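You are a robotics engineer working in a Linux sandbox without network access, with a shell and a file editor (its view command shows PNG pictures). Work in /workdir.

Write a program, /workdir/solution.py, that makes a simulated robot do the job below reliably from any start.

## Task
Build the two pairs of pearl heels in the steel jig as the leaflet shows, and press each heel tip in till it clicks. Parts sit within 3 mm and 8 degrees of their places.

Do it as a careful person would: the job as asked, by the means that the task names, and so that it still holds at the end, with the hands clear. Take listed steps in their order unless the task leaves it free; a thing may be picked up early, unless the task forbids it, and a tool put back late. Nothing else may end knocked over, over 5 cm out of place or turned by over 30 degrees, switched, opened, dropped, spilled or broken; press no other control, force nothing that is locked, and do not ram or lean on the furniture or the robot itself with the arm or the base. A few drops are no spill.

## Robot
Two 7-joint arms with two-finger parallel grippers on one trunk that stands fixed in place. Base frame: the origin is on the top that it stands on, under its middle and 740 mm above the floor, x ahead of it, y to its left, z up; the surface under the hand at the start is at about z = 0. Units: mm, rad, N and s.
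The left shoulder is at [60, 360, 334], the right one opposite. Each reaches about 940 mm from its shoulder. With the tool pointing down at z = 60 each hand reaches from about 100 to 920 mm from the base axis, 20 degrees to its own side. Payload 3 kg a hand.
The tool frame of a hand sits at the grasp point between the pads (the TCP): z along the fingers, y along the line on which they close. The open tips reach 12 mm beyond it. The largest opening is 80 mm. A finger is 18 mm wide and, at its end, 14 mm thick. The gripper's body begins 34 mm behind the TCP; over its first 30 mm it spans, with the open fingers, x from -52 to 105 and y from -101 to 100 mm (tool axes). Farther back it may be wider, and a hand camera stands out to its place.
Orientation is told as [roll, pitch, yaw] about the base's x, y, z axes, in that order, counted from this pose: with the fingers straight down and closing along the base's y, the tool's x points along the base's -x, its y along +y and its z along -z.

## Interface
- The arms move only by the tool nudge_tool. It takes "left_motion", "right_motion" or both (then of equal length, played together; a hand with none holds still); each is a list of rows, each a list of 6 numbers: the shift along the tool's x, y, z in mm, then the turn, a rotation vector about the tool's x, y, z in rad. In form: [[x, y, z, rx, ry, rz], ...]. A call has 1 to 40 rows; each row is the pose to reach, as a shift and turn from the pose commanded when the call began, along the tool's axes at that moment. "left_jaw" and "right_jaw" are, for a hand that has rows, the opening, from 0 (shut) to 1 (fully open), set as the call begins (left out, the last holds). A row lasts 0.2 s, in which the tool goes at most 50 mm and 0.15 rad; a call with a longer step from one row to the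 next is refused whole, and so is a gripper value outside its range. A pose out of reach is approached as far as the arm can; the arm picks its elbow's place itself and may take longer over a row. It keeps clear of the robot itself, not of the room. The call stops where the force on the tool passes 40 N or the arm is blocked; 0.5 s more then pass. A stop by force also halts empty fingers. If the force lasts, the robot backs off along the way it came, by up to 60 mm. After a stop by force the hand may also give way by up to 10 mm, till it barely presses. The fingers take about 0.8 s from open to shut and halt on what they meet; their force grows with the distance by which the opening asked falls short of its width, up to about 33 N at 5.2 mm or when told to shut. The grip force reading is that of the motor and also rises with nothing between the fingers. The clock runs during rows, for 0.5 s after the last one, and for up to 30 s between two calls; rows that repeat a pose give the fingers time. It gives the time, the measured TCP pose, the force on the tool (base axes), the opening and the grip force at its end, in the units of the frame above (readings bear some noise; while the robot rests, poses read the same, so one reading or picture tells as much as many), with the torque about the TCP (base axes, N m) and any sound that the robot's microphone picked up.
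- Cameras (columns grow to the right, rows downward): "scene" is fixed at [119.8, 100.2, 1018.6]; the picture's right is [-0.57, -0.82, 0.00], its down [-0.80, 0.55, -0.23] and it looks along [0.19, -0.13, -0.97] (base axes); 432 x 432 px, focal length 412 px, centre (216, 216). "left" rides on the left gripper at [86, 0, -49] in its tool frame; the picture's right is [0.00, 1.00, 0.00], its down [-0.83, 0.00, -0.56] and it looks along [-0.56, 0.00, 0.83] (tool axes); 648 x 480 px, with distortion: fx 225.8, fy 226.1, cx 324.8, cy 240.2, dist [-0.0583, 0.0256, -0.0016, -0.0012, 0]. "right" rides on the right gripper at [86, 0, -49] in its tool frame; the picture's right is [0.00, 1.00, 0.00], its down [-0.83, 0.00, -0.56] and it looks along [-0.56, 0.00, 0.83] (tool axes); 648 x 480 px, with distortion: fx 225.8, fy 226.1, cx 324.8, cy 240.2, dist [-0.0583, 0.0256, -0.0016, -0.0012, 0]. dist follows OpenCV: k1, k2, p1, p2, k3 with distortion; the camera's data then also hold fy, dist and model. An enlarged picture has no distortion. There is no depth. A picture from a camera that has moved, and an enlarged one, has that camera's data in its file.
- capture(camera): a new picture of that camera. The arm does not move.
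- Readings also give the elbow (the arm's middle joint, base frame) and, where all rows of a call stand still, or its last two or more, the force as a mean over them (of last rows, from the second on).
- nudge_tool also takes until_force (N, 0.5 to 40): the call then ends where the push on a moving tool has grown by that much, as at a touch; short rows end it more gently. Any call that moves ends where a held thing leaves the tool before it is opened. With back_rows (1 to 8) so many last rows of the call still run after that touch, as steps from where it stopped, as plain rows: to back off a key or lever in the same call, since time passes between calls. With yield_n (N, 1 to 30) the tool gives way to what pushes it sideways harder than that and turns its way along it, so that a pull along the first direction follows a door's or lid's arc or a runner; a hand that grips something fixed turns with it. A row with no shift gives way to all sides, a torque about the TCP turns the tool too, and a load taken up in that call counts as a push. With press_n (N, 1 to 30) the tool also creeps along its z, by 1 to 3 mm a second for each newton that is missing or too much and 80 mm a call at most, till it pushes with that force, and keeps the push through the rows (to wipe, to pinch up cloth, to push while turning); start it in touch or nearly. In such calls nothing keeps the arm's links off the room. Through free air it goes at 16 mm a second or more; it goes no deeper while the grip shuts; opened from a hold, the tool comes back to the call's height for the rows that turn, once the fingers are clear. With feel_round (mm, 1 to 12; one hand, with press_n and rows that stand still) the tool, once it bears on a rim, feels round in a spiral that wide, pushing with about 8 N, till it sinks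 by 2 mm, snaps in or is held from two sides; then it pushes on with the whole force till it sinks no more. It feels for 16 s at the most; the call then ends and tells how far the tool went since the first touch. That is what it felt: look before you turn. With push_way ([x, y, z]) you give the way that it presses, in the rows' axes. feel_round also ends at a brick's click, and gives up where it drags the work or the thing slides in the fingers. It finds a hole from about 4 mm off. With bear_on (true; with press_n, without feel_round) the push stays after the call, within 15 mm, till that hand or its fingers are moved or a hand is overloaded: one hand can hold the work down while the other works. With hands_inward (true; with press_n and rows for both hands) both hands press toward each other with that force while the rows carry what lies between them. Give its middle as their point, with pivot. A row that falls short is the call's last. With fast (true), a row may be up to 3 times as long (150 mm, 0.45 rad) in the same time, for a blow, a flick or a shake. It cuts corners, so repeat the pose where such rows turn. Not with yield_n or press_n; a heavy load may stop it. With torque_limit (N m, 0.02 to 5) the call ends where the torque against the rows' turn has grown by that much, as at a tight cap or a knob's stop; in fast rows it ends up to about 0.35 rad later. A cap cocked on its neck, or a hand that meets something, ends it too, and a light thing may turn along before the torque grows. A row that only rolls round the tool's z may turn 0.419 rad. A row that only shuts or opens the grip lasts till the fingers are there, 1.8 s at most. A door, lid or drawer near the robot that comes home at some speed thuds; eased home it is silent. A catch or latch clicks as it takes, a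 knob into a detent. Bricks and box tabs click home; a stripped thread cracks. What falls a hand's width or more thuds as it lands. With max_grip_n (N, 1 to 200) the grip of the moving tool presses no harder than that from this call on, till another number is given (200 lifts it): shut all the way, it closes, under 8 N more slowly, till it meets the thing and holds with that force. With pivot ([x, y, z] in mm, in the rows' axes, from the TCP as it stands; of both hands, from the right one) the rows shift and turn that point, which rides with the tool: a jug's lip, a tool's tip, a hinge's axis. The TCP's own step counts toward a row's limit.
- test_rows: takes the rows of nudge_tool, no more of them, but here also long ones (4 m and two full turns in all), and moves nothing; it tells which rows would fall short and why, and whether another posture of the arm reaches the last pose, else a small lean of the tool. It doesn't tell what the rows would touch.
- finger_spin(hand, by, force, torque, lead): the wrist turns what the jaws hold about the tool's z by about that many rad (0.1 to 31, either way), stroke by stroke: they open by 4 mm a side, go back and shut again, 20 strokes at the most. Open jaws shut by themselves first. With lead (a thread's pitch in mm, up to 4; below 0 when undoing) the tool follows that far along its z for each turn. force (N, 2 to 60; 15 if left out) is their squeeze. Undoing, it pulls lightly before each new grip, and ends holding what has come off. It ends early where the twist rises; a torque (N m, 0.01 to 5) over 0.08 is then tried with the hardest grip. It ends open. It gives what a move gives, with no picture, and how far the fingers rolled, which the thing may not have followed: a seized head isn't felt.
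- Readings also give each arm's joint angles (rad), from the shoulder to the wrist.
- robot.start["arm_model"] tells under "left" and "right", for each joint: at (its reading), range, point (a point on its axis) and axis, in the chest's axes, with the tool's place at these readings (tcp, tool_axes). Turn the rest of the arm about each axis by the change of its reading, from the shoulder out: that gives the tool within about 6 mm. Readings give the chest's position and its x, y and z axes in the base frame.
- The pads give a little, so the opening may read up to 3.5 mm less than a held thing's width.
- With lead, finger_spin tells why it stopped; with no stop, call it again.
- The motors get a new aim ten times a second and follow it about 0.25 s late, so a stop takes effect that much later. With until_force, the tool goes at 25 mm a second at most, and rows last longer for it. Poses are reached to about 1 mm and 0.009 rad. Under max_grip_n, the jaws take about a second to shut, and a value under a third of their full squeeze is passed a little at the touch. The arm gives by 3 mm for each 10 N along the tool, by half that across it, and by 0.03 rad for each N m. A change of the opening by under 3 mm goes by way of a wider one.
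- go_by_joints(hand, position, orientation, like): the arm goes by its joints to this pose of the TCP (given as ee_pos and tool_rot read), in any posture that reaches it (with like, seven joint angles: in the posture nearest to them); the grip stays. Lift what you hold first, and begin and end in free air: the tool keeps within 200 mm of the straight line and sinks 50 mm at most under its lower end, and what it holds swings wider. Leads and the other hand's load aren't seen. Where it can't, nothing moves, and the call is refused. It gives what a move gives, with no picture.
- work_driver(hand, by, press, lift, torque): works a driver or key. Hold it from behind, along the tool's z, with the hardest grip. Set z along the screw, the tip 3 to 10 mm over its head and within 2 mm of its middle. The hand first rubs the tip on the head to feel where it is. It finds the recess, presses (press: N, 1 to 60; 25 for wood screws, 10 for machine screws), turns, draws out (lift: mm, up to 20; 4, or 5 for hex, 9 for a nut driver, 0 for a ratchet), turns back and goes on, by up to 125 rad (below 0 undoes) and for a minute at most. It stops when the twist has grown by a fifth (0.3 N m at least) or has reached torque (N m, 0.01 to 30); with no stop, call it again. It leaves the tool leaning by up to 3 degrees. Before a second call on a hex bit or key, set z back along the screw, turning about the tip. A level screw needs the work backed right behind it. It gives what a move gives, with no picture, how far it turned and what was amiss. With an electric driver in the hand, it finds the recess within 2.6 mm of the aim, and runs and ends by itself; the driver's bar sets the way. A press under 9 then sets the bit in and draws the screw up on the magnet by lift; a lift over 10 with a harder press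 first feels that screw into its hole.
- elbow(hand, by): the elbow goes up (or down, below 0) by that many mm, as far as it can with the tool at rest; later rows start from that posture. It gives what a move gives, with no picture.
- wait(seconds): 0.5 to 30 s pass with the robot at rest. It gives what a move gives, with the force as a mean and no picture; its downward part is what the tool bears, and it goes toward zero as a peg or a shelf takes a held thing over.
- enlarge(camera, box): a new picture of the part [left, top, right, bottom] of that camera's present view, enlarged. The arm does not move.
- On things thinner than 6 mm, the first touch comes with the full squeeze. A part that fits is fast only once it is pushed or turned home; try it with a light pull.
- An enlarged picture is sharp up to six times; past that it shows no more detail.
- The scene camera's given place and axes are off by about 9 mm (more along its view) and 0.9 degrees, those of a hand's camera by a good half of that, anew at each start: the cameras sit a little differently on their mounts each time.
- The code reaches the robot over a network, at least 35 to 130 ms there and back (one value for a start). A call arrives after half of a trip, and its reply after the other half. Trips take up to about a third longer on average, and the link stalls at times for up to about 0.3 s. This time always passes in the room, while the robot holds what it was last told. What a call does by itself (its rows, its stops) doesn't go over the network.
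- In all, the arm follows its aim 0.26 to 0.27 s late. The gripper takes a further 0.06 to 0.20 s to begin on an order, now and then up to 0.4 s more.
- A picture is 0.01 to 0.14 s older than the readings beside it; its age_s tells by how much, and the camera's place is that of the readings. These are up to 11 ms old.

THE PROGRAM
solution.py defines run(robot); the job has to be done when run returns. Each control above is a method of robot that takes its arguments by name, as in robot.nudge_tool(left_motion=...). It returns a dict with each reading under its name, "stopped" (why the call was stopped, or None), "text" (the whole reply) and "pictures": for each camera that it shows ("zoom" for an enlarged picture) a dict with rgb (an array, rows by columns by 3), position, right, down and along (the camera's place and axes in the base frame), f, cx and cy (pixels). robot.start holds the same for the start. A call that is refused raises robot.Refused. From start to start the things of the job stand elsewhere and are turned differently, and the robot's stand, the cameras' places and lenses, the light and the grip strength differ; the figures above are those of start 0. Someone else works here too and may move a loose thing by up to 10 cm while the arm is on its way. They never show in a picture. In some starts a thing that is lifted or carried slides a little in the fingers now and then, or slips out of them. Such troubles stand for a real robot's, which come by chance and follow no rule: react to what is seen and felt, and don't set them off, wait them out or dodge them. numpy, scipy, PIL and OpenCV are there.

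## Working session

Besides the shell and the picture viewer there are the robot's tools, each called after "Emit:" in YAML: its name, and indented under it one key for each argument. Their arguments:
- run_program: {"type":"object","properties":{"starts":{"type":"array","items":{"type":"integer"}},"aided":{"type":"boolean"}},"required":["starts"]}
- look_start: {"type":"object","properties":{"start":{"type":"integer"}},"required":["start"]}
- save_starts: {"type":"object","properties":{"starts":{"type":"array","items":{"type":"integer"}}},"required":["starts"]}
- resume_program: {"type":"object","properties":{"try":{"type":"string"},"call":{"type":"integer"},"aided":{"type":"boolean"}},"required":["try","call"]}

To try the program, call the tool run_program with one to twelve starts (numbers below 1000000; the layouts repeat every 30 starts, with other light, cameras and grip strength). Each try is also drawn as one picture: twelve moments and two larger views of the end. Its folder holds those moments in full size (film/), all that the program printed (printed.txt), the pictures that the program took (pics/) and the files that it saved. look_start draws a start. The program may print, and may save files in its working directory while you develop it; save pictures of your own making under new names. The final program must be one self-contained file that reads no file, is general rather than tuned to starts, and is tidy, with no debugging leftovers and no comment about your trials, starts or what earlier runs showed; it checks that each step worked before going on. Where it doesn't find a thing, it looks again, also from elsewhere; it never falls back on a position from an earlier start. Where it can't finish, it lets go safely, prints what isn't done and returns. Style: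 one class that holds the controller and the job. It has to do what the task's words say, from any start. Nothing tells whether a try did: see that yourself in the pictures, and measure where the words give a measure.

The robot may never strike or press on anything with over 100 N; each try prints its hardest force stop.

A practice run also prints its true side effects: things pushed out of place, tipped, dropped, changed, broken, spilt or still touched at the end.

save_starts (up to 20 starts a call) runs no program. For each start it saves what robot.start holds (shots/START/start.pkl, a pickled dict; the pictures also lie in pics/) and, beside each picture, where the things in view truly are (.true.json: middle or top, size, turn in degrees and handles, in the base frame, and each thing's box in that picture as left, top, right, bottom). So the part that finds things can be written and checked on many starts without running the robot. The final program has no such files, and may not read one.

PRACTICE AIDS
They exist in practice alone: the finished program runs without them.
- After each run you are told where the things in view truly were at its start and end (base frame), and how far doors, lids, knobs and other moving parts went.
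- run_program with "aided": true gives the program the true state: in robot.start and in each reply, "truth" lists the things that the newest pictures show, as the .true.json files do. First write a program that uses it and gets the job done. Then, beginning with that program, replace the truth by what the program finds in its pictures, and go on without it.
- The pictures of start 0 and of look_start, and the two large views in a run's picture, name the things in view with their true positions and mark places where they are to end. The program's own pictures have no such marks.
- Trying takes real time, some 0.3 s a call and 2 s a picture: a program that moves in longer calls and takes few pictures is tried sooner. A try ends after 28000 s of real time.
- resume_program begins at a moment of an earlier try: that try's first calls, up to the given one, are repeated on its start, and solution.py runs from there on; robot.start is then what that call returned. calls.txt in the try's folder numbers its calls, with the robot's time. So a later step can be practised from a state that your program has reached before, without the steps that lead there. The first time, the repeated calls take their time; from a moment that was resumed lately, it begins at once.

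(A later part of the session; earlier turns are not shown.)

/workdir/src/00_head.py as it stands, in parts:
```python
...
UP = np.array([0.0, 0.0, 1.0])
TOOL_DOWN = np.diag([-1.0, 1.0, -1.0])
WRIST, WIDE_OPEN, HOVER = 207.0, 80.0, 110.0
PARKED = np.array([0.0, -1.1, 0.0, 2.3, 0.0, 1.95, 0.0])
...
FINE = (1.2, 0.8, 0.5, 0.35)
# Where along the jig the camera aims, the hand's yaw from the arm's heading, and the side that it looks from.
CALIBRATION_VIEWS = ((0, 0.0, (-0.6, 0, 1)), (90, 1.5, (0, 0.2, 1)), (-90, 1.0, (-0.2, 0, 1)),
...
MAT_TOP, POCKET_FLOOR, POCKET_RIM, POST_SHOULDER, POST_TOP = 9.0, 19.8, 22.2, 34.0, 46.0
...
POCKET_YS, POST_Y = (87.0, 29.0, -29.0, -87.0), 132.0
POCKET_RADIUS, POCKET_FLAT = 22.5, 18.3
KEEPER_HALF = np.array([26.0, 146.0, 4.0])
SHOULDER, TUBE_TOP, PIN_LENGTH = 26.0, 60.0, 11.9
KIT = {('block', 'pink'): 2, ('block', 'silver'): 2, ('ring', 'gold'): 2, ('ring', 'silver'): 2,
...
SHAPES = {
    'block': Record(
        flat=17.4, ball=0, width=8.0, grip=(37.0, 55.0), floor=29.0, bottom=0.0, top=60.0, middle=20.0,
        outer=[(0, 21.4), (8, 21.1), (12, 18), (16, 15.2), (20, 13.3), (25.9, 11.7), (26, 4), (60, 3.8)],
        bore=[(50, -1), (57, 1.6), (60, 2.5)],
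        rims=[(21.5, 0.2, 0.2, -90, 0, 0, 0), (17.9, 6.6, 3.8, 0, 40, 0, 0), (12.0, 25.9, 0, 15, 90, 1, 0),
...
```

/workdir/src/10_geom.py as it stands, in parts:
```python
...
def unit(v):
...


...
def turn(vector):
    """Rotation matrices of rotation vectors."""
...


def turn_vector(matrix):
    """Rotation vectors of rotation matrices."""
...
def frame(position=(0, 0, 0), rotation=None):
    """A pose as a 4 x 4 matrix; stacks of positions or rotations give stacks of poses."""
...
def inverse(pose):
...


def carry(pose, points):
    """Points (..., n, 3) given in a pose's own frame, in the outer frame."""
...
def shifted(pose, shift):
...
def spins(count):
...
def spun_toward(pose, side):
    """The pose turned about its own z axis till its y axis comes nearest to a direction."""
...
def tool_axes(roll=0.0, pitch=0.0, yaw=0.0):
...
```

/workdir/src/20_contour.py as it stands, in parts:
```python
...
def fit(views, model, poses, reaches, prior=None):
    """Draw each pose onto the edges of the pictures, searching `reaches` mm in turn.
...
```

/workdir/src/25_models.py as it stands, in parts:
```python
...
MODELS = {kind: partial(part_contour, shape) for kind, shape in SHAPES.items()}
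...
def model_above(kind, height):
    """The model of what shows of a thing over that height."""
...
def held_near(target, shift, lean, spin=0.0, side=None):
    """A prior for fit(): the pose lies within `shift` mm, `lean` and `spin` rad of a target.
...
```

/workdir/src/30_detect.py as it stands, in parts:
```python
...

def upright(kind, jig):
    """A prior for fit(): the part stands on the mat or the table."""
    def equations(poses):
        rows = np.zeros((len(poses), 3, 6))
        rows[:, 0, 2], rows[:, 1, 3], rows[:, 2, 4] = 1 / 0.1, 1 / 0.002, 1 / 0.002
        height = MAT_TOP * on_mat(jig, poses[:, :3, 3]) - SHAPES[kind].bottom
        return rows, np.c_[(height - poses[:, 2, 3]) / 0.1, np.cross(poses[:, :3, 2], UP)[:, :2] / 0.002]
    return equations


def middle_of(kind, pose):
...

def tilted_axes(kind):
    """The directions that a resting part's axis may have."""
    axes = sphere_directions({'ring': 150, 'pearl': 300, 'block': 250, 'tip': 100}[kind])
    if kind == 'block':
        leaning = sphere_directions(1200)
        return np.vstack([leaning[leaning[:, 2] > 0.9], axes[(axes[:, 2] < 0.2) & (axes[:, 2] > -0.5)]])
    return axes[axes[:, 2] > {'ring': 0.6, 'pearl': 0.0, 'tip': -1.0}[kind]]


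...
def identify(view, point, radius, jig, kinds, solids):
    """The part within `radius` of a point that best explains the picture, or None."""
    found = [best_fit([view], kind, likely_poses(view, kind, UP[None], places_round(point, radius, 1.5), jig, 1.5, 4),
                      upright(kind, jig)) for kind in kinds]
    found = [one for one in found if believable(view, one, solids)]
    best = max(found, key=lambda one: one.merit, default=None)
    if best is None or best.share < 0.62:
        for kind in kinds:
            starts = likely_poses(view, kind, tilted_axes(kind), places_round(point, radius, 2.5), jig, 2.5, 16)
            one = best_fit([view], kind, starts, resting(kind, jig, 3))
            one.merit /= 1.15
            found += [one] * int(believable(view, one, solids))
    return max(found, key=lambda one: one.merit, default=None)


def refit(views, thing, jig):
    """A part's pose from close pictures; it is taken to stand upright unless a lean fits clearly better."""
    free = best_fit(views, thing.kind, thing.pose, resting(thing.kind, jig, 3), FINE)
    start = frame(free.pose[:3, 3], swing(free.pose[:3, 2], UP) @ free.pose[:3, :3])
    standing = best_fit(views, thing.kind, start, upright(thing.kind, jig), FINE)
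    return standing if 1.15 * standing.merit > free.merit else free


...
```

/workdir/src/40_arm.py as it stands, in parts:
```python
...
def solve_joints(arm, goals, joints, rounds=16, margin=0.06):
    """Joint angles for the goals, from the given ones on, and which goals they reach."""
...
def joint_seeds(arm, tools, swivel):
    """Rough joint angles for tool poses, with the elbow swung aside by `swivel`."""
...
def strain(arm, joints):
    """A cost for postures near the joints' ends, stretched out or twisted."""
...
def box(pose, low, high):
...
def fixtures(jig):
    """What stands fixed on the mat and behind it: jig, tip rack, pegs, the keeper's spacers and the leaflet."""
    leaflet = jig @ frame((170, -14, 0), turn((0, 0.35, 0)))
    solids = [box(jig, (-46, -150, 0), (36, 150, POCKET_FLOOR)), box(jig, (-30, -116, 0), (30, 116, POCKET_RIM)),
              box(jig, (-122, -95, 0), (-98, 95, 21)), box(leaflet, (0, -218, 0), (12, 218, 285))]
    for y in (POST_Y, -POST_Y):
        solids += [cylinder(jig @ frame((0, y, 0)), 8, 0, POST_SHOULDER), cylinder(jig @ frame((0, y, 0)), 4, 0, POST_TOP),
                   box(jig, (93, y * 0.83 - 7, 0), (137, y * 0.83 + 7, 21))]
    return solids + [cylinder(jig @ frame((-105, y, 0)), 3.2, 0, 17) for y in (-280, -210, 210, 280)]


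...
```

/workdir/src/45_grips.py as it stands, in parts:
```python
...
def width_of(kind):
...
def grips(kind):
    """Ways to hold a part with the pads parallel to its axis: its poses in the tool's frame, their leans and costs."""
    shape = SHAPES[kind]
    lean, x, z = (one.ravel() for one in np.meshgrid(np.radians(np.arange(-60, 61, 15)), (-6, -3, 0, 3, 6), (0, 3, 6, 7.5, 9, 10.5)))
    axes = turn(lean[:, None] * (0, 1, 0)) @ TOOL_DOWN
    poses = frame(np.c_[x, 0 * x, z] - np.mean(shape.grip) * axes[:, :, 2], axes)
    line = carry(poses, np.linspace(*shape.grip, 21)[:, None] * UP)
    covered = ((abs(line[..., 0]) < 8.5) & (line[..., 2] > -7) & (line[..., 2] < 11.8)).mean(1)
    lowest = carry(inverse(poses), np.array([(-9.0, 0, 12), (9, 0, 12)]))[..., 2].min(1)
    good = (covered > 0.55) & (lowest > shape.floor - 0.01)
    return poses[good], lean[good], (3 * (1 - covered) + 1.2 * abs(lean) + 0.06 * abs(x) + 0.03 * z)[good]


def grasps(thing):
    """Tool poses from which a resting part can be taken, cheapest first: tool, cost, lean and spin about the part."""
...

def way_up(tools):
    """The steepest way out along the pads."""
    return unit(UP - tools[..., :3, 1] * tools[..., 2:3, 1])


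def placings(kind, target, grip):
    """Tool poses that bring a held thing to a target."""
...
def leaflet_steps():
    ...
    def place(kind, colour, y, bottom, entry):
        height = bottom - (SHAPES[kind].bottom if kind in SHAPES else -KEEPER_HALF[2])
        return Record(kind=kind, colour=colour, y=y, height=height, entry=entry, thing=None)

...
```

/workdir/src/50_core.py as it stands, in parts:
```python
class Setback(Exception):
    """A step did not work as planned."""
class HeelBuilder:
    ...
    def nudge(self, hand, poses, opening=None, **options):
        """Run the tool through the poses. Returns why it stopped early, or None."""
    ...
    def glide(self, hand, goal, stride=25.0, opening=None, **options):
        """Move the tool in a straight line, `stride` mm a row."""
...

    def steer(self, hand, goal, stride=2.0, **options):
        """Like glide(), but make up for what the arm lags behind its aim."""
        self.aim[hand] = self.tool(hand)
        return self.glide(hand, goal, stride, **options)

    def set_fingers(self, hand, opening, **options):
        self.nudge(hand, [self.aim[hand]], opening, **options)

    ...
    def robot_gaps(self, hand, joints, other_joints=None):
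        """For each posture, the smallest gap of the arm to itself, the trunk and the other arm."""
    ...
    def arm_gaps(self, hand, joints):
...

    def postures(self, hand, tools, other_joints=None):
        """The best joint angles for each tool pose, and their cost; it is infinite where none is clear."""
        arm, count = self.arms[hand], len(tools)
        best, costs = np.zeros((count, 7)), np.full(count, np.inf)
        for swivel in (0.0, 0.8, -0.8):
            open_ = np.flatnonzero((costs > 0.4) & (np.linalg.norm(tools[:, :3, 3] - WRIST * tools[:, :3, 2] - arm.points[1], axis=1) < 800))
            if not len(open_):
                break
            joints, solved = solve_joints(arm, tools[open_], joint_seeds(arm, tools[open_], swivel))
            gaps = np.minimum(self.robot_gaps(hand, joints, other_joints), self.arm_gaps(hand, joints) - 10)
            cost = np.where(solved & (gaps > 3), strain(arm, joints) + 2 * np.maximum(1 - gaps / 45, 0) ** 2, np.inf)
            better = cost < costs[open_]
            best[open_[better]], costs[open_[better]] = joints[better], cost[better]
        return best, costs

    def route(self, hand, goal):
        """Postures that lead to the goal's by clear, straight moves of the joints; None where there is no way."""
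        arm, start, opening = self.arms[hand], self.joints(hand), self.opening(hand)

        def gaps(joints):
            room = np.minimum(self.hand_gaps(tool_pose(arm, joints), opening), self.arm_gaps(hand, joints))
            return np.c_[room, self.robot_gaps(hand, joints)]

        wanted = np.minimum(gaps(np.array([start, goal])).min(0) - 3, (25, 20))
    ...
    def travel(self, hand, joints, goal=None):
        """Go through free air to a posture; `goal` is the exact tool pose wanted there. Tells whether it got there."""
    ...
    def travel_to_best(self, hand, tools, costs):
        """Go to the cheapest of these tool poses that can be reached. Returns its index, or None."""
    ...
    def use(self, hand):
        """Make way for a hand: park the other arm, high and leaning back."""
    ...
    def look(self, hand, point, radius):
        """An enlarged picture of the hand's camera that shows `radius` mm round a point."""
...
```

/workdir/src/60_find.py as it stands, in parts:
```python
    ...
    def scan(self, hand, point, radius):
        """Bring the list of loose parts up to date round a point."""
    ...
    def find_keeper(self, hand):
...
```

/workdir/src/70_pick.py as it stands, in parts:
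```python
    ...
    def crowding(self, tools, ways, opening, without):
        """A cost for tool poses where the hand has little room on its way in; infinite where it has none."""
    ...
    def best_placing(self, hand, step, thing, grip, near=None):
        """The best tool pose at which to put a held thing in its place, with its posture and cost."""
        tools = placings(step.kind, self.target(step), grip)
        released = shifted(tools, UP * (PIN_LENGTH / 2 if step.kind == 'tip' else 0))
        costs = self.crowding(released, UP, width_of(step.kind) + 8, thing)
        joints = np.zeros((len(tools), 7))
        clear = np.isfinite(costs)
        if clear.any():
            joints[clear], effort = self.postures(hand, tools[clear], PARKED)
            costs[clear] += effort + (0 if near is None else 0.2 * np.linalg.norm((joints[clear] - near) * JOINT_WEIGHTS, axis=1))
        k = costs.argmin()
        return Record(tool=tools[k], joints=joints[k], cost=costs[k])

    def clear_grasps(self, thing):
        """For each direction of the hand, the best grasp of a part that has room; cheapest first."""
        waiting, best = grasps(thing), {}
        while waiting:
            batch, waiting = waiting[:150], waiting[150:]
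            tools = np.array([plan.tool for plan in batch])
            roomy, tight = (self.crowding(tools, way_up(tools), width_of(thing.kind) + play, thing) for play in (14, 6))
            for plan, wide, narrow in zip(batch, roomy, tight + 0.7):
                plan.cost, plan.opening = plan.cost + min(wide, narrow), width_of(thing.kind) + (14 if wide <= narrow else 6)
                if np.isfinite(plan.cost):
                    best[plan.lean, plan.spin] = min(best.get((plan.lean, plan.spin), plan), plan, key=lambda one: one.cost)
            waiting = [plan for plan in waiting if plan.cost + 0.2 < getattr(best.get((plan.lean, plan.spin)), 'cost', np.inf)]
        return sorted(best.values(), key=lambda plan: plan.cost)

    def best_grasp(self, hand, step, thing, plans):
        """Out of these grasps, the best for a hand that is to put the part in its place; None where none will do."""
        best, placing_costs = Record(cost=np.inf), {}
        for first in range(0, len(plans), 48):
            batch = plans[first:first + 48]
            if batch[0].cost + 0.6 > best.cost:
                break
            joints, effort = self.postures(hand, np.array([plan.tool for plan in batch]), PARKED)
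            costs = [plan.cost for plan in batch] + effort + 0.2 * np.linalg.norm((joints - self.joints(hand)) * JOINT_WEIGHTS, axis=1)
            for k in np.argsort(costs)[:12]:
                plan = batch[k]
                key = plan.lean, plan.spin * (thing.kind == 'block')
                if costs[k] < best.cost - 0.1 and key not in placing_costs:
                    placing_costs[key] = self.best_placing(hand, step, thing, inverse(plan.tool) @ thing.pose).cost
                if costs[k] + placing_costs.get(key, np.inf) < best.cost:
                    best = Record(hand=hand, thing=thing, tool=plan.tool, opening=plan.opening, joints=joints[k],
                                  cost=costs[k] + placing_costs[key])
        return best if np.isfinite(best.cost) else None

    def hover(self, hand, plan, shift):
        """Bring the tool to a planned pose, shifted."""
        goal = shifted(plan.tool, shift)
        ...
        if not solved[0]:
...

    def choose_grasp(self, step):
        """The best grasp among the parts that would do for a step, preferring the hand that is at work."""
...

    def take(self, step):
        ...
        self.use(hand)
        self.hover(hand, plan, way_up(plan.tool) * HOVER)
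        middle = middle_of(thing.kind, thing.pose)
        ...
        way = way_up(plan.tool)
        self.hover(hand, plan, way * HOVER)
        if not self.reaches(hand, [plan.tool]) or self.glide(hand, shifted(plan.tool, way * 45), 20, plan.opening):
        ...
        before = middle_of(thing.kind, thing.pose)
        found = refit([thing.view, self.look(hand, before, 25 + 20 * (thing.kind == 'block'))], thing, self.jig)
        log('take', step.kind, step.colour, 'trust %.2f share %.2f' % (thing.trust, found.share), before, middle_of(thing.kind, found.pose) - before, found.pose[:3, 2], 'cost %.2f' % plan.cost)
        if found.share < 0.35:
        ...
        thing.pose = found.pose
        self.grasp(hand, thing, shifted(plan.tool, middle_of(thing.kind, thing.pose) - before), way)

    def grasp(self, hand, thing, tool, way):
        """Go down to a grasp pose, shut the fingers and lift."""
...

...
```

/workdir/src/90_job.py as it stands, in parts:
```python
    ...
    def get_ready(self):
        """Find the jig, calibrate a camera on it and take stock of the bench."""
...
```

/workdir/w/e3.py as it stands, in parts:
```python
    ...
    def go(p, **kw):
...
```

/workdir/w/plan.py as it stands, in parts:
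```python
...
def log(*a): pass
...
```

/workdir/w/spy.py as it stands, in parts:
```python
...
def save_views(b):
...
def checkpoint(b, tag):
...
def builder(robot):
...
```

View /workdir/v/a.png

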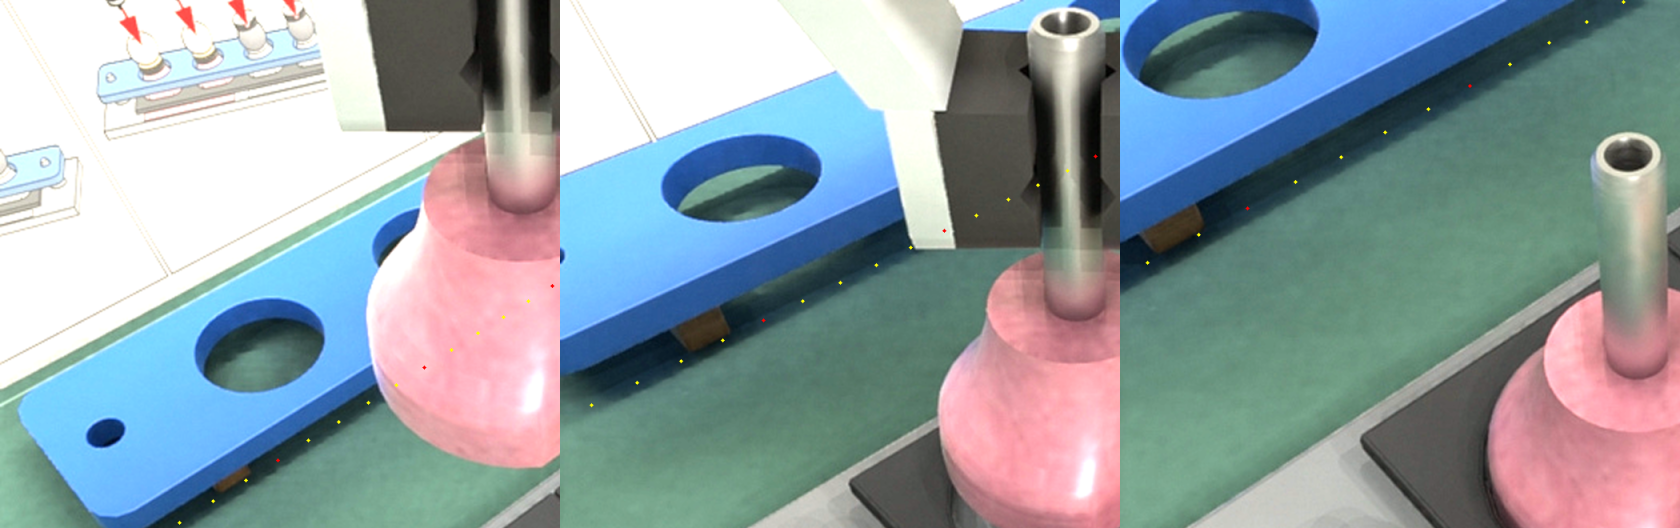

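```bash
cd /workdir && pkill -f plan.py; python - <<'EOF'
s=open('src/40_arm.py').read()
s=s.replace("box(jig, (93, y * 0.83 - 7, 0), (137, y * 0.83 + 7, 21))]","box(jig, (95, np.sign(y) * 112 - 5, 0), (135, np.sign(y) * 112 + 5, 21))]")
open('src/40_arm.py','w').write(s)

s=open('src/30_detect.py').read()
s=s.replace('''def upright(kind, jig):
    """A prior for fit(): the part stands on the mat or the table."""''','''def upright(kind, jig, slack):
    """A prior for fit(): the part stands on the mat or the table, to within `slack` mm."""''')
s=s.replace("= 1 / 0.1, 1 / 0.002, 1 / 0.002","= 1 / slack, 1 / 0.002, 1 / 0.002").replace("(height - poses[:, 2, 3]) / 0.1,","(height - poses[:, 2, 3]) / slack,")
s=s.replace("upright(kind, jig)) for kind in kinds]","upright(kind, jig, 0.5)) for kind in kinds]").replace("upright(thing.kind, jig), FINE)","upright(thing.kind, jig, 1), FINE)")
s=s.replace('''def tilted_axes(kind):''','''def refine(view, model, starts, prior, reaches=(3, 2) + FINE):
    """The best of a few start poses that are near the truth, drawn onto a picture, and the share that it explains."""
    poses, explained, share = fit([view], model, starts, np.repeat(reaches, 2), prior)
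    best = np.argmax(explained * share)
    return poses[best], share[best]


def tilted_axes(kind):''')
open('src/30_detect.py','w').write(s)

s=open('src/50_core.py').read()
a=s.index('    def steer('); b=s.index('    def set_fingers(')
s=s[:a]+'''    def approach(self, hand, tool, way, distances, key=(0, 0, 0)):
        """Close in on a pose in short steps. Returns the aim for it that makes up for the arm's error at a key point."""
        errors = []
        for distance in distances:
            aim = shifted(tool, -np.mean(errors, 0)) if errors else tool
            if self.glide(hand, shifted(aim, way * distance), 2.5 if errors else 10, **({'until_force': 8} if errors else {})):
                break
            errors.append((self.tool(hand) - self.aim[hand])[:3] @ np.r_[key, 1])
        if not errors:
            raise Setback('the hand met something on its way down')
        return shifted(tool, -np.mean(errors[-3:], 0))

'''+s[b:]
a=s.index('    def postures('); b=s.index('    def route(')
s=s[:a]+'''    def postures(self, hand, tools, other_joints=None, lift=None):
        """The best joint angles for each tool pose, and their cost; it is infinite where none is clear.

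        With `lift`, the angles are those of the pose shifted by it, and both poses have to be clear.
        """
        arm, count = self.arms[hand], len(tools)
        best, costs = np.zeros((count, 7)), np.full(count, np.inf)
        stages = [tools] if lift is None else [tools, shifted(tools, lift)]
        for swivel in (0.0, 0.8, -0.8):
            left = np.flatnonzero((costs > 0.4) & (np.linalg.norm(tools[:, :3, 3] - WRIST * tools[:, :3, 2] - arm.points[1], axis=1) < 800))
            if not len(left):
                break
            joints, cost = joint_seeds(arm, tools[left], swivel), 0
            for stage in stages:
                joints, solved = solve_joints(arm, stage[left], joints)
                gaps = np.minimum(self.robot_gaps(hand, joints, other_joints), self.arm_gaps(hand, joints) - 10)
                cost = np.maximum(cost, np.where(solved & (gaps > 3), strain(arm, joints) + 2 * np.maximum(1 - gaps / 45, 0) ** 2, np.inf))
            better = cost < costs[left]
            best[left[better]], costs[left[better]] = joints[better], cost[better]
        return best, costs

'''+s[b:]
open('src/50_core.py','w').write(s)

s=open('src/45_grips.py').read()
s=s.replace("np.arange(-60, 61, 15)","np.arange(-90, 91, 15)")
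s=s.replace('''def way_up(tools):
    """The steepest way out along the pads."""
    return unit(UP - tools[..., :3, 1] * tools[..., 2:3, 1])
''','''def keeper_grasps(thing, jig):
    """Grasps across the keeper, with the hand leaning away from the leaflet."""
    level = thing.pose @ spins(2)[int(thing.pose[:3, 0] @ jig[:3, 0] < 0)]
    plans = []
    for lean in (0.0, 0.09, 0.14, 0.18):
        for opening in (58, 66, 78):
            for y in (0, -58, 58):
                for spin, yaw in enumerate((np.pi / 2, -np.pi / 2)):
                    axes = turn((0, -lean, 0)) @ tool_axes(yaw=yaw)
                    far_tip = np.array([KEEPER_HALF[0] + 3, y, lean * 20 - 5.5])
                    tool = level @ frame(far_tip - axes @ (0, np.sign(axes[0, 1]) * opening / 2, 12), axes)
                    plans.append(Record(tool=tool, opening=opening, lean=lean, spin=(spin, y, opening),
                                        cost=2 * lean + abs(y) / 58 + (opening - 58) / 12))
    return plans


def way_up(tools):
    """The steepest way out along the pads."""
    return unit(UP - tools[..., :3, 1] * tools[..., 2:3, 1])


def lowest_point(kind):
    return SHAPES[kind].bottom if kind in SHAPES else -KEEPER_HALF[2]
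''')
s=s.replace("height = bottom - (SHAPES[kind].bottom if kind in SHAPES else -KEEPER_HALF[2])\n        return Record(kind=kind, colour=colour, y=y, height=height,","return Record(kind=kind, colour=colour, y=y, height=bottom - lowest_point(kind),")
open('src/45_grips.py','w').write(s)

s=open('src/70_pick.py').read()
s=s.replace("joints[clear], effort = self.postures(hand, tools[clear], PARKED)","joints[clear], effort = self.postures(hand, tools[clear], PARKED, lift)")
s=s.replace("        joints = np.zeros((len(tools), 7))\n","        joints, lift = np.zeros((len(tools), 7)), UP * (HOVER - step.height - lowest_point(step.kind))\n")
s=s.replace("return Record(tool=tools[k], joints=joints[k], cost=costs[k])","return Record(tool=tools[k], hover=shifted(tools[k], lift), joints=joints[k], cost=costs[k])")
s=s.replace('''            joints, effort = self.postures(hand, np.array([plan.tool for plan in batch]), PARKED)
''','''            tools = np.array([plan.tool for plan in batch])
            joints, effort = self.postures(hand, tools, PARKED, way_up(tools) * HOVER)
''')
s=s.replace("key = plan.lean, plan.spin * (thing.kind == 'block')","key = plan.lean, plan.spin if thing.kind in ('block', 'keeper') else 0")
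s=s.replace('''best = Record(hand=hand, thing=thing, tool=plan.tool, opening=plan.opening, joints=joints[k],
                                  cost=costs[k] + placing_costs[key])''','''best = Record(hand=hand, thing=thing, tool=plan.tool, hover=shifted(plan.tool, way_up(plan.tool) * HOVER),
                                  opening=plan.opening, joints=joints[k], cost=costs[k] + placing_costs[key])''')
s=s.replace('''        waiting, best = grasps(thing), {}
''','''        if thing.kind == 'keeper':
            plans = keeper_grasps(thing, self.jig)
            for plan in plans:
                plan.cost += self.crowding(plan.tool[None], way_up(plan.tool), plan.opening, thing)[0]
            return sorted([plan for plan in plans if np.isfinite(plan.cost)], key=lambda plan: plan.cost)
        waiting, best = grasps(thing), {}
''')
a=s.index('    def hover('); b=s.index('    def choose_grasp(')
s=s[:a]+'''    def hover(self, hand, plan):
        """Bring the tool over a planned pose."""
        if abs(plan.joints - self.joints(hand)).max() < 0.35:
            arrived = self.glide(hand, plan.hover) is None
        else:
            arrived = self.travel(hand, plan.joints, plan.hover)
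        if not arrived:
            raise Setback(f'the {hand} hand did not get there')

'''+s[b:]
s=s.replace("self.hover(hand, plan, way_up(plan.tool) * HOVER)","self.hover(hand, plan)").replace("self.hover(hand, plan, way * HOVER)","self.hover(hand, plan)")
a=s.index('    def grasp(')
s=s[:a]+'''    def close_on(self, hand, tool, way, width):
        """Go down to a grasp pose and shut the fingers on something of that width."""
        self.glide(hand, self.approach(hand, tool, way, (22, 14, 7)), 2, until_force=5)
        log('at', (self.tool(hand) - tool)[:3, 3])
        if np.linalg.norm(self.tool(hand)[:3, 3] - tool[:3, 3]) > 3:
            raise Setback('the fingers met something')
        opening = self.opening(hand)
        self.set_fingers(hand, 0)
        if not self.holds(hand, width):
            self.set_fingers(hand, opening)
            raise Setback('the fingers missed')

    def lift(self, hand, thing, way):
        self.held, thing.grip = thing, inverse(self.tool(hand)) @ thing.pose
        thing.grip[1, 3] -= middle_of(thing.kind, thing.grip)[1]
        start = self.aim[hand]
        self.nudge(hand, [shifted(start, way * rise) for rise in np.r_[2, 5, 10, np.linspace(18, HOVER, 7)]])

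    def holds(self, hand, width):
        return -4.2 < self.opening(hand) - width < 2.5

    def study_keeper(self, hand, keeper):
        """Measure the lying keeper's pose from where the hand is."""
        view = self.look(hand, keeper.pose[:3, 3], 130)
        pose, share = refine(view, MODELS['keeper'], keeper.pose, held_near(keeper.pose, (5, 5, 1), 0.003))
        view.fits = [('keeper', pose)]
        log('keeper', (inverse(self.jig) @ pose)[:3, 3], turn_vector(pose[:3, :3] @ self.jig[:3, :3].T) * 1000, share)
        if share < 0.4:
            raise Setback('the keeper has moved')
        keeper.pose = pose

    def draw_keeper(self, hand, keeper):
        """Slide the keeper away from the leaflet, to the edge of its spacers; it is pinched between its middle holes."""
        tools = keeper.pose @ frame(UP * 9) @ spins(2) @ frame(rotation=TOOL_DOWN)
        k = self.travel_to_best(hand, shifted(tools, UP * HOVER), self.crowding(tools, UP, 44, keeper))
        if k is None:
            raise Setback('the keeper cannot be reached')
        grip = inverse(tools[k]) @ keeper.pose
        self.set_fingers(hand, 44)
        self.study_keeper(hand, keeper)
        self.close_on(hand, keeper.pose @ inverse(grip), UP, 29)
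        goal = self.jig @ frame((KEEPER_EDGE, 0, (inverse(self.jig) @ keeper.pose)[2, 3]))
        for _ in range(2):
            self.glide(hand, shifted(self.aim[hand], (goal - self.tool(hand) @ grip)[:3, 3] * (1, 1, 0)), 3, until_force=15)
        keeper.pose = shifted(keeper.pose, (self.tool(hand) @ grip - keeper.pose)[:3, 3] * (1, 1, 0))
        self.set_fingers(hand, 44)
        self.glide(hand, shifted(self.aim[hand], UP * HOVER), 12)
        self.study_keeper(hand, keeper)

    def take_keeper(self, step):
        hand = self.hand
        keeper = self.find_keeper(hand)
        self.scan(hand, keeper.pose[:3, 3], 200)
        if not self.clear_grasps(keeper):
            self.draw_keeper(hand, keeper)
        plan = self.choose_grasp(step)
        if plan is None:
            raise Setback('the keeper cannot be taken')
        log('keeper plan', plan.cost, plan.opening, (inverse(self.jig) @ plan.tool)[:3, 3], plan.tool[:3, 2])
        hand, grip = plan.hand, inverse(plan.tool) @ keeper.pose
        self.use(hand)
        self.hover(hand, plan)
        self.set_fingers(hand, plan.opening)
        self.study_keeper(hand, keeper)
        self.close_on(hand, keeper.pose @ inverse(grip), way_up(plan.tool), width_of('keeper'))
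        self.lift(hand, keeper, way_up(plan.tool))
'''
s=s.replace("        self.grasp(hand, thing, shifted(plan.tool, middle_of(thing.kind, thing.pose) - before), way)\n","        self.close_on(hand, shifted(plan.tool, middle_of(thing.kind, thing.pose) - before), way, width_of(thing.kind))\n        self.lift(hand, thing, way)\n")
s=s.replace('''        found = refit([thing.view, self.look(hand, before, 25 + 20 * (thing.kind == 'block'))], thing, self.jig)
''','''        view = self.look(hand, before, VIEW_RADIUS[thing.kind])
        found = refit([thing.view, view], thing, self.jig)
        view.fits = thing.view.fits = [(thing.kind, found.pose)]
''')
open('src/70_pick.py','w').write(s)
s=open('src/00_head.py').read()
s=s.replace("KEEPER_HALF = np.array([26.0, 146.0, 4.0])\n","KEEPER_HALF, KEEPER_EDGE = np.array([26.0, 146.0, 4.0]), 99.0\n")
s=s.replace("# Where along the jig","VIEW_RADIUS = {'block': 45, 'keeper': 110, 'ring': 22, 'pearl': 24, 'tip': 22}\n# Where along the jig")
open('src/00_head.py','w').write(s)
EOF
cat > src/80_place.py <<'EOF'

    # ------------------------------------------------------------ putting in place

    def study_load(self, hand):
        """Measure how the held thing sits in the fingers."""
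        thing, tool = self.held, self.tool(hand)
        expected = tool @ thing.grip
        point = carry(tool, np.array([(45, 0, 8)]))[0] if thing.kind == 'keeper' else middle_of(thing.kind, expected)
        view = self.look(hand, point, 60 if thing.kind == 'keeper' else VIEW_RADIUS[thing.kind])
        lean = (0.02 if thing.kind in ('block', 'tip') else 0.1, 0.1)
        slides = [shifted(expected, UP * slide) for slide in (0, -3, -6)]
        pose, share = refine(view, MODELS[thing.kind], slides, held_near(expected, (3, 1, 3), lean, side=tool[:3, 1]))
        grip = inverse(tool) @ pose
        log('load', thing.kind, 'share %.2f' % share, grip[:3, 3], 'd', (grip - thing.grip)[:3, 3], 'turn', turn_vector(grip[:3, :3] @ thing.grip[:3, :3].T) * 1000)
        view.fits = [(thing.kind, pose)]
        if share < 0.3:
            raise Setback(f'the {thing.kind} is not seen in the fingers')
        thing.grip = grip

    def study_seat(self, hand, step):
        """Where the step's part has to go, as the hand's camera sees the jig, or the keeper and the tube."""
        target = self.target(step)
        if step.kind == 'keeper':
            return target
        kind, base = ('jig', self.jig) if step.kind == 'block' else ('keeper', self.steps[4].thing.pose)
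        view = self.look(hand, self.jig[:3, 3] + self.jig[:3, 1] * step.y + UP * (POCKET_RIM if kind == 'jig' else 60), 75)
        pose, share = refine(view, MODELS[kind], base, held_near(base, 1, 0.001, 0.002), (2,) + FINE)
        error = (pose - base)[:3, 3] * (share > 0.35)
        view.fits = [(kind, pose)]
        log('base', kind, 'share %.2f' % share, error)
        if step.kind == 'block':
            return shifted(target, error)
        block = shifted(self.steps[POCKET_YS.index(step.y)].thing.pose, error)
        model = model_above('block', TUBE_TOP - 0.5 - min(step.entry, 15) * (step.kind != 'tip'))
        pose, share = refine(view, model, block, held_near(block, (1, 1, 0.02), 0.0002, 0.001), FINE)
        log('seat', 'share %.2f' % share, (pose - block)[:3, 3])
        view.fits.append(('block', pose))
        return shifted(target, error + (pose - block)[:3, 3] * (share > 0.4))

    def insert(self, hand, step, tool):
        """Lower the held thing into its seat, feeling round where it bears on the rim. Tells how far it stays short."""
        thing = self.held
        key = carry(thing.grip, UP[None] * lowest_point(thing.kind))[0]

        def shortfall():
            gap = (self.tool(hand) - tool)[:3] @ np.r_[key, 1]
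            log('short', gap)
            return gap[2]

        aim = self.approach(hand, tool, UP, step.entry + np.array([11, 8, 5, 2.5]), key)
        shortfall()
        self.glide(hand, shifted(aim, UP * max(step.entry - 5, -1)), 1.2, until_force=4)
        if shortfall() > max(step.entry - 3, 1.3):
            way = -UP @ self.aim[hand][:3, :3]
            self.nudge(hand, [self.aim[hand]] * 2, press_n=6, feel_round=3, push_way=way.tolist())
            log(self.reading['text'][:300])
            self.aim[hand] = self.tool(hand)
            if shortfall() > max(step.entry - 3, 1.3):
                return shortfall()
        if step.entry > 5:
            self.glide(hand, shifted(self.aim[hand], -UP * (shortfall() + 1)), 2.5, until_force=7)
        return shortfall()

    def put(self, step):
        """Bring the held thing to its place and let go."""
        hand, thing = self.hand, self.held
        for studied in (False, True):
            plan = self.best_placing(hand, step, thing, thing.grip, self.joints(hand))
            if not np.isfinite(plan.cost):
                raise Setback('no way to the place')
            self.hover(hand, plan)
            if not studied:
                self.study_load(hand)

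        def tool_for(target):
            side = (plan.tool @ thing.grip)[:3, 1]
            if step.kind in ('block', 'keeper'):
                return min(placings(step.kind, target, thing.grip), key=lambda tool: -tool[:3, 1] @ plan.tool[:3, 1])
            return spun_toward(target, side) @ inverse(thing.grip)

        for _ in range(3):
            self.glide(hand, shifted(tool_for(self.target(step)), UP * (step.entry + 15)), 12)
            self.study_load(hand)
            if self.insert(hand, step, tool_for(self.study_seat(hand, step))) < max(step.entry - 4, 1.3):
                return self.let_go(hand, step)
        raise Setback(f'the {step.kind} does not go in')

    def let_go(self, hand, step):
        thing = self.held
        self.set_fingers(hand, width_of(step.kind) + 9)
        self.held, step.thing = None, thing
        thing.pose, thing.placed = self.target(step), True
        self.glide(hand, shifted(self.aim[hand], UP * (100 if step.kind == 'keeper' else 45)), 12)
        view = self.look(hand, middle_of(thing.kind, thing.pose), VIEW_RADIUS[step.kind] + 5)
        model = model_above('block', 3) if step.kind == 'block' else MODELS[step.kind]
        starts = [shifted(thing.pose, UP * rise) for rise in np.arange(0, step.entry + 3, 3)]
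        pose, share = refine(view, model, starts, held_near(thing.pose, (2, 2, 10), 0.05, 0.05))
        view.fits = [(thing.kind, pose)]
        log('placed', step.kind, 'share %.2f' % share, (pose - thing.pose)[:3, 3], turn_vector(pose[:3, :3] @ thing.pose[:3, :3].T) * 1000)
        self.glide(hand, shifted(self.aim[hand], UP * max(150 - self.aim[hand][2, 3], 1)), 25)

    def press(self, step):
        """Press a tip home with the shut fingers."""
        hand = self.hand
        tools = self.target(step) @ frame(UP * (SHAPES['tip'].top + 12)) @ spins(12) @ frame(rotation=TOOL_DOWN)
        k = self.travel_to_best(hand, shifted(tools, UP * 45), np.zeros(len(tools)))
        self.set_fingers(hand, 0)
        aim = self.approach(hand, tools[k], UP, (20, 15))
        self.glide(hand, shifted(aim, -UP * 2), 1.5, until_force=3)
        log('touch', (self.tool(hand) - tools[k])[:3, 3])
        for force in (10, 20, 30):
            self.glide(hand, shifted(aim, -UP * 12), 1.0, until_force=force)
            log('press', force, (self.tool(hand) - tools[k])[:3, 3], self.reading['text'])
        self.glide(hand, shifted(aim, UP * 45), 10)
EOF
cat > w/e2.py <<'EOF'
def run(robot):
    b = builder(robot)
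    try:
        if b.jig is None:
            b.get_ready()
            for t in b.things: log(t.kind, t.colour, t.pose[:3, 3], t.pose[:3, 2], '%.2f' % t.trust)
            checkpoint(b, 'ready')
        for step in b.steps:
            if step.thing: continue
            if not b.held:
                (b.take_keeper if step.kind == 'keeper' else b.take)(step); checkpoint(b, 'taken')
            b.put(step); checkpoint(b, 'put')
            if step.kind == 'tip': b.press(step); checkpoint(b, 'pressed')
    except Exception:
        log(traceback.format_exc()); print(traceback.format_exc()[-200:])
    save_views(b)
EOF
./mk.sh w/spy.py w/e2.py; ./py w/res.py 010_start0 100; ./py w/plan.py 10
```

```text
1809 solution.py
10 bL0.9 bL1.0 bL0.9 bR2.1 - - pR1.2 pR2.3/29 pR1.4/14 - - - - - - - 25s
```

Emit:
resume_program:
  try: "010_start0"
  call: 100
  aided: true

```text
start 0: the program ran to its end; ended at 193 s after 15 calls; force stops 0; side effects: none; picture: runs/012_start0/film.png
truly, at the start (base frame, mm): keeper plate middle [466.0, 4.0, 25.0], turned -90.0 degrees; pink heel block middle [182.0, 105.0, 39.0], turned -4.0 degrees; gold crystal ring middle [456.0, -176.0, 13.0], turned -65.0 degrees; white pearl middle [460.0, 362.0, 22.0], turned -112.0 degrees; pink heel block middle [316.0, -363.0, 39.0], turned -67.0 degrees; gold crystal ring middle [233.0, 319.0, 13.0], turned -46.0 degrees; white pearl middle [249.0, 136.0, 22.0], turned -73.0 degrees; silver heel block middle [270.0, -279.0, 43.0], turned -47.0 degrees; silver crystal ring middle [138.0, -12.0, 4.0], turned 174.0 degrees; grey pearl middle [372.0, -314.0, 22.0], turned 0.0 degrees; silver heel block middle [190.0, 285.0, 39.0], turned -3.0 degrees; silver crystal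 ring middle [411.0, -43.0, 13.0], turned -114.0 degrees; grey pearl middle [489.0, 272.0, 22.0], turned -122.0 degrees; heel tip middle [336.0, 327.0, 21.0], turned -26.0 degrees; heel tip middle [380.0, 307.0, 21.0], turned 134.0 degrees; heel tip middle [161.0, -210.0, 12.0], turned 9.0 degrees
truly, at the end (base frame, mm): keeper plate middle [466.0, 4.0, 25.0], turned -90.0 degrees; pink heel block middle [167.0, 106.0, 36.0], turned -22.0 degrees; gold crystal ring middle [456.0, -176.0, 13.0], turned -65.0 degrees; white pearl middle [460.0, 362.0, 22.0], turned -112.0 degrees; pink heel block middle [353.0, 91.0, 49.0], turned -90.0 degrees; gold crystal ring middle [233.0, 319.0, 13.0], turned -46.0 degrees; white pearl middle [249.0, 136.0, 22.0], turned -73.0 degrees; silver heel block middle [270.0, -277.0, 43.0], turned -47.0 degrees; silver crystal ring middle [138.0, -12.0, 4.0], turned 174.0 degrees; grey pearl middle [372.0, -314.0, 22.0], turned 0.0 degrees; silver heel block middle [190.0, 285.0, 39.0], turned -3.0 degrees; silver crystal ring middle [411.0, -43.0, 13.0], turned -114.0 degrees; grey pearl middle [489.0, 272.0, 22.0], turned -122.0 degrees; heel tip middle [336.0, 327.0, 21.0], turned -26.0 degrees; heel tip middle [380.0, 307.0, 21.0], turned 134.0 degrees; heel tip middle [161.0, -210.0, 12.0], turned 9.0 degrees
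nd)
    ~~~~~~~~~~~~~~~^^^^^^
  File "solution.py", line 1626, in study_load
    raise Setback(f'the {thing.kind} is not seen in the fingers')
<run_path>.Setback: the block is not seen in the fingers
```

```bash
cd /workdir && ls && wc -l src/* w/*.py && cat runs/012_start0/log.txt | tail -60
```

```text
ba.py
base.py
dev.py
dv.py
fs.py
gv.py
kin.py
mk.sh
mont.py
pics
prof.py
py
runs
shots
shp.py
solution.py
src
st.py
start0
tile.py
tr.py
v
w
    72 src/00_head.py
    82 src/10_geom.py
   217 src/20_contour.py
   161 src/25_models.py
   233 src/30_detect.py
   251 src/40_arm.py
    80 src/45_grips.py
   241 src/50_core.py
    77 src/60_find.py
   195 src/70_pick.py
   114 src/80_place.py
    18 src/90_job.py
    11 w/a.py
    24 w/e1.py
    16 w/e2.py
    17 w/e3.py
    33 w/id.py
    28 w/med.py
    38 w/plan.py
     3 w/res.py
     6 w/show.py
    52 w/spy.py
  1969 total
  101 go l t 173 [183.1, 102.3, 167.5] [0.003, 0.52, -0.353] F [0.1, 0.3, -0.2] w 18.3 0.1   
  104 nu l t 179 [182.8, 102.1, 167.2] [0.002, 0.523, -0.468] F [-0.2, -0.2, -0.3] w 18.3 0.1   
  106 nu l t 180 [183.1, 101.7, 101.9] [0.001, 0.525, -0.466] F [0.9, -0.3, -0.2] w 22.2 0.1 {'left_jaw': 0.28}  
take block pink trust 0.68 share 0.53 [182.09 102.81  29.2 ] [-0.28  0.03  0.73] [ 0. -0.  1.] cost 2.35
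  108 nu l t 182 [183.3, 101.7, 80.0] [0.001, 0.525, -0.466] F [0.7, 0.2, 0.9] w 22.2 0.0   
  109 nu l t 183 [183.4, 101.9, 73.8] [0.002, 0.523, -0.466] F [0.0, -0.5, 0.0] w 22.2 0.1 {'until_force': 8}  
  110 nu l t 185 [182.8, 101.9, 65.4] [0.002, 0.523, -0.466] F [0.0, -0.2, 0.4] w 22.2 0.0 {'until_force': 8}  
  111 nu l t 186 [183.2, 102.8, 58.6] [0.002, 0.523, -0.466] F [0.2, -0.5, -0.8] w 22.2 0.0 {'until_force': 5}  
at [0.03 0.64 0.07]
  112 nu l t 188 [183.1, 102.7, 59.1] [0.002, 0.523, -0.466] F [-0.7, 0.1, 1.3] w 7.4 33.2 {'left_jaw': 0.0}  
  113 nu l t 190 [182.8, 103.4, 165.3] [0.001, 0.52, -0.466] F [0.5, 0.2, 0.8] w 0.0 23.2  stopped in row 10 (left hand): the held thing left the tool; the commanded pose is now the measured one {'stopped in row 10 (left hand)': 'the held thing left the tool; the commanded pose is now the measured one'}
== CHECKPOINT 113 taken cpu 11
  114 go l t 193 [350.2, 32.4, 159.1] [-0.003, 0.523, -2.086] F [0.1, -0.3, -0.8] w 0.0 23.7   
load block share 0.08 [-23.2    0.53  42.81] d [ 0.3   0.56 -0.4 ] turn [  755.8     27.74 -1327.41]
Traceback (most recent call last):
  File "solution.py", line 1805, in run
    b.put(step); checkpoint(b, 'put')
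    ~~~~~^^^^^^
  File "solution.py", line 1682, in put
    self.study_load(hand)
    ~~~~~~~~~~~~~~~^^^^^^
  File "solution.py", line 1626, in study_load
    raise Setback(f'the {thing.kind} is not seen in the fingers')
<run_path>.Setback: the block is not seen in the fingers
```

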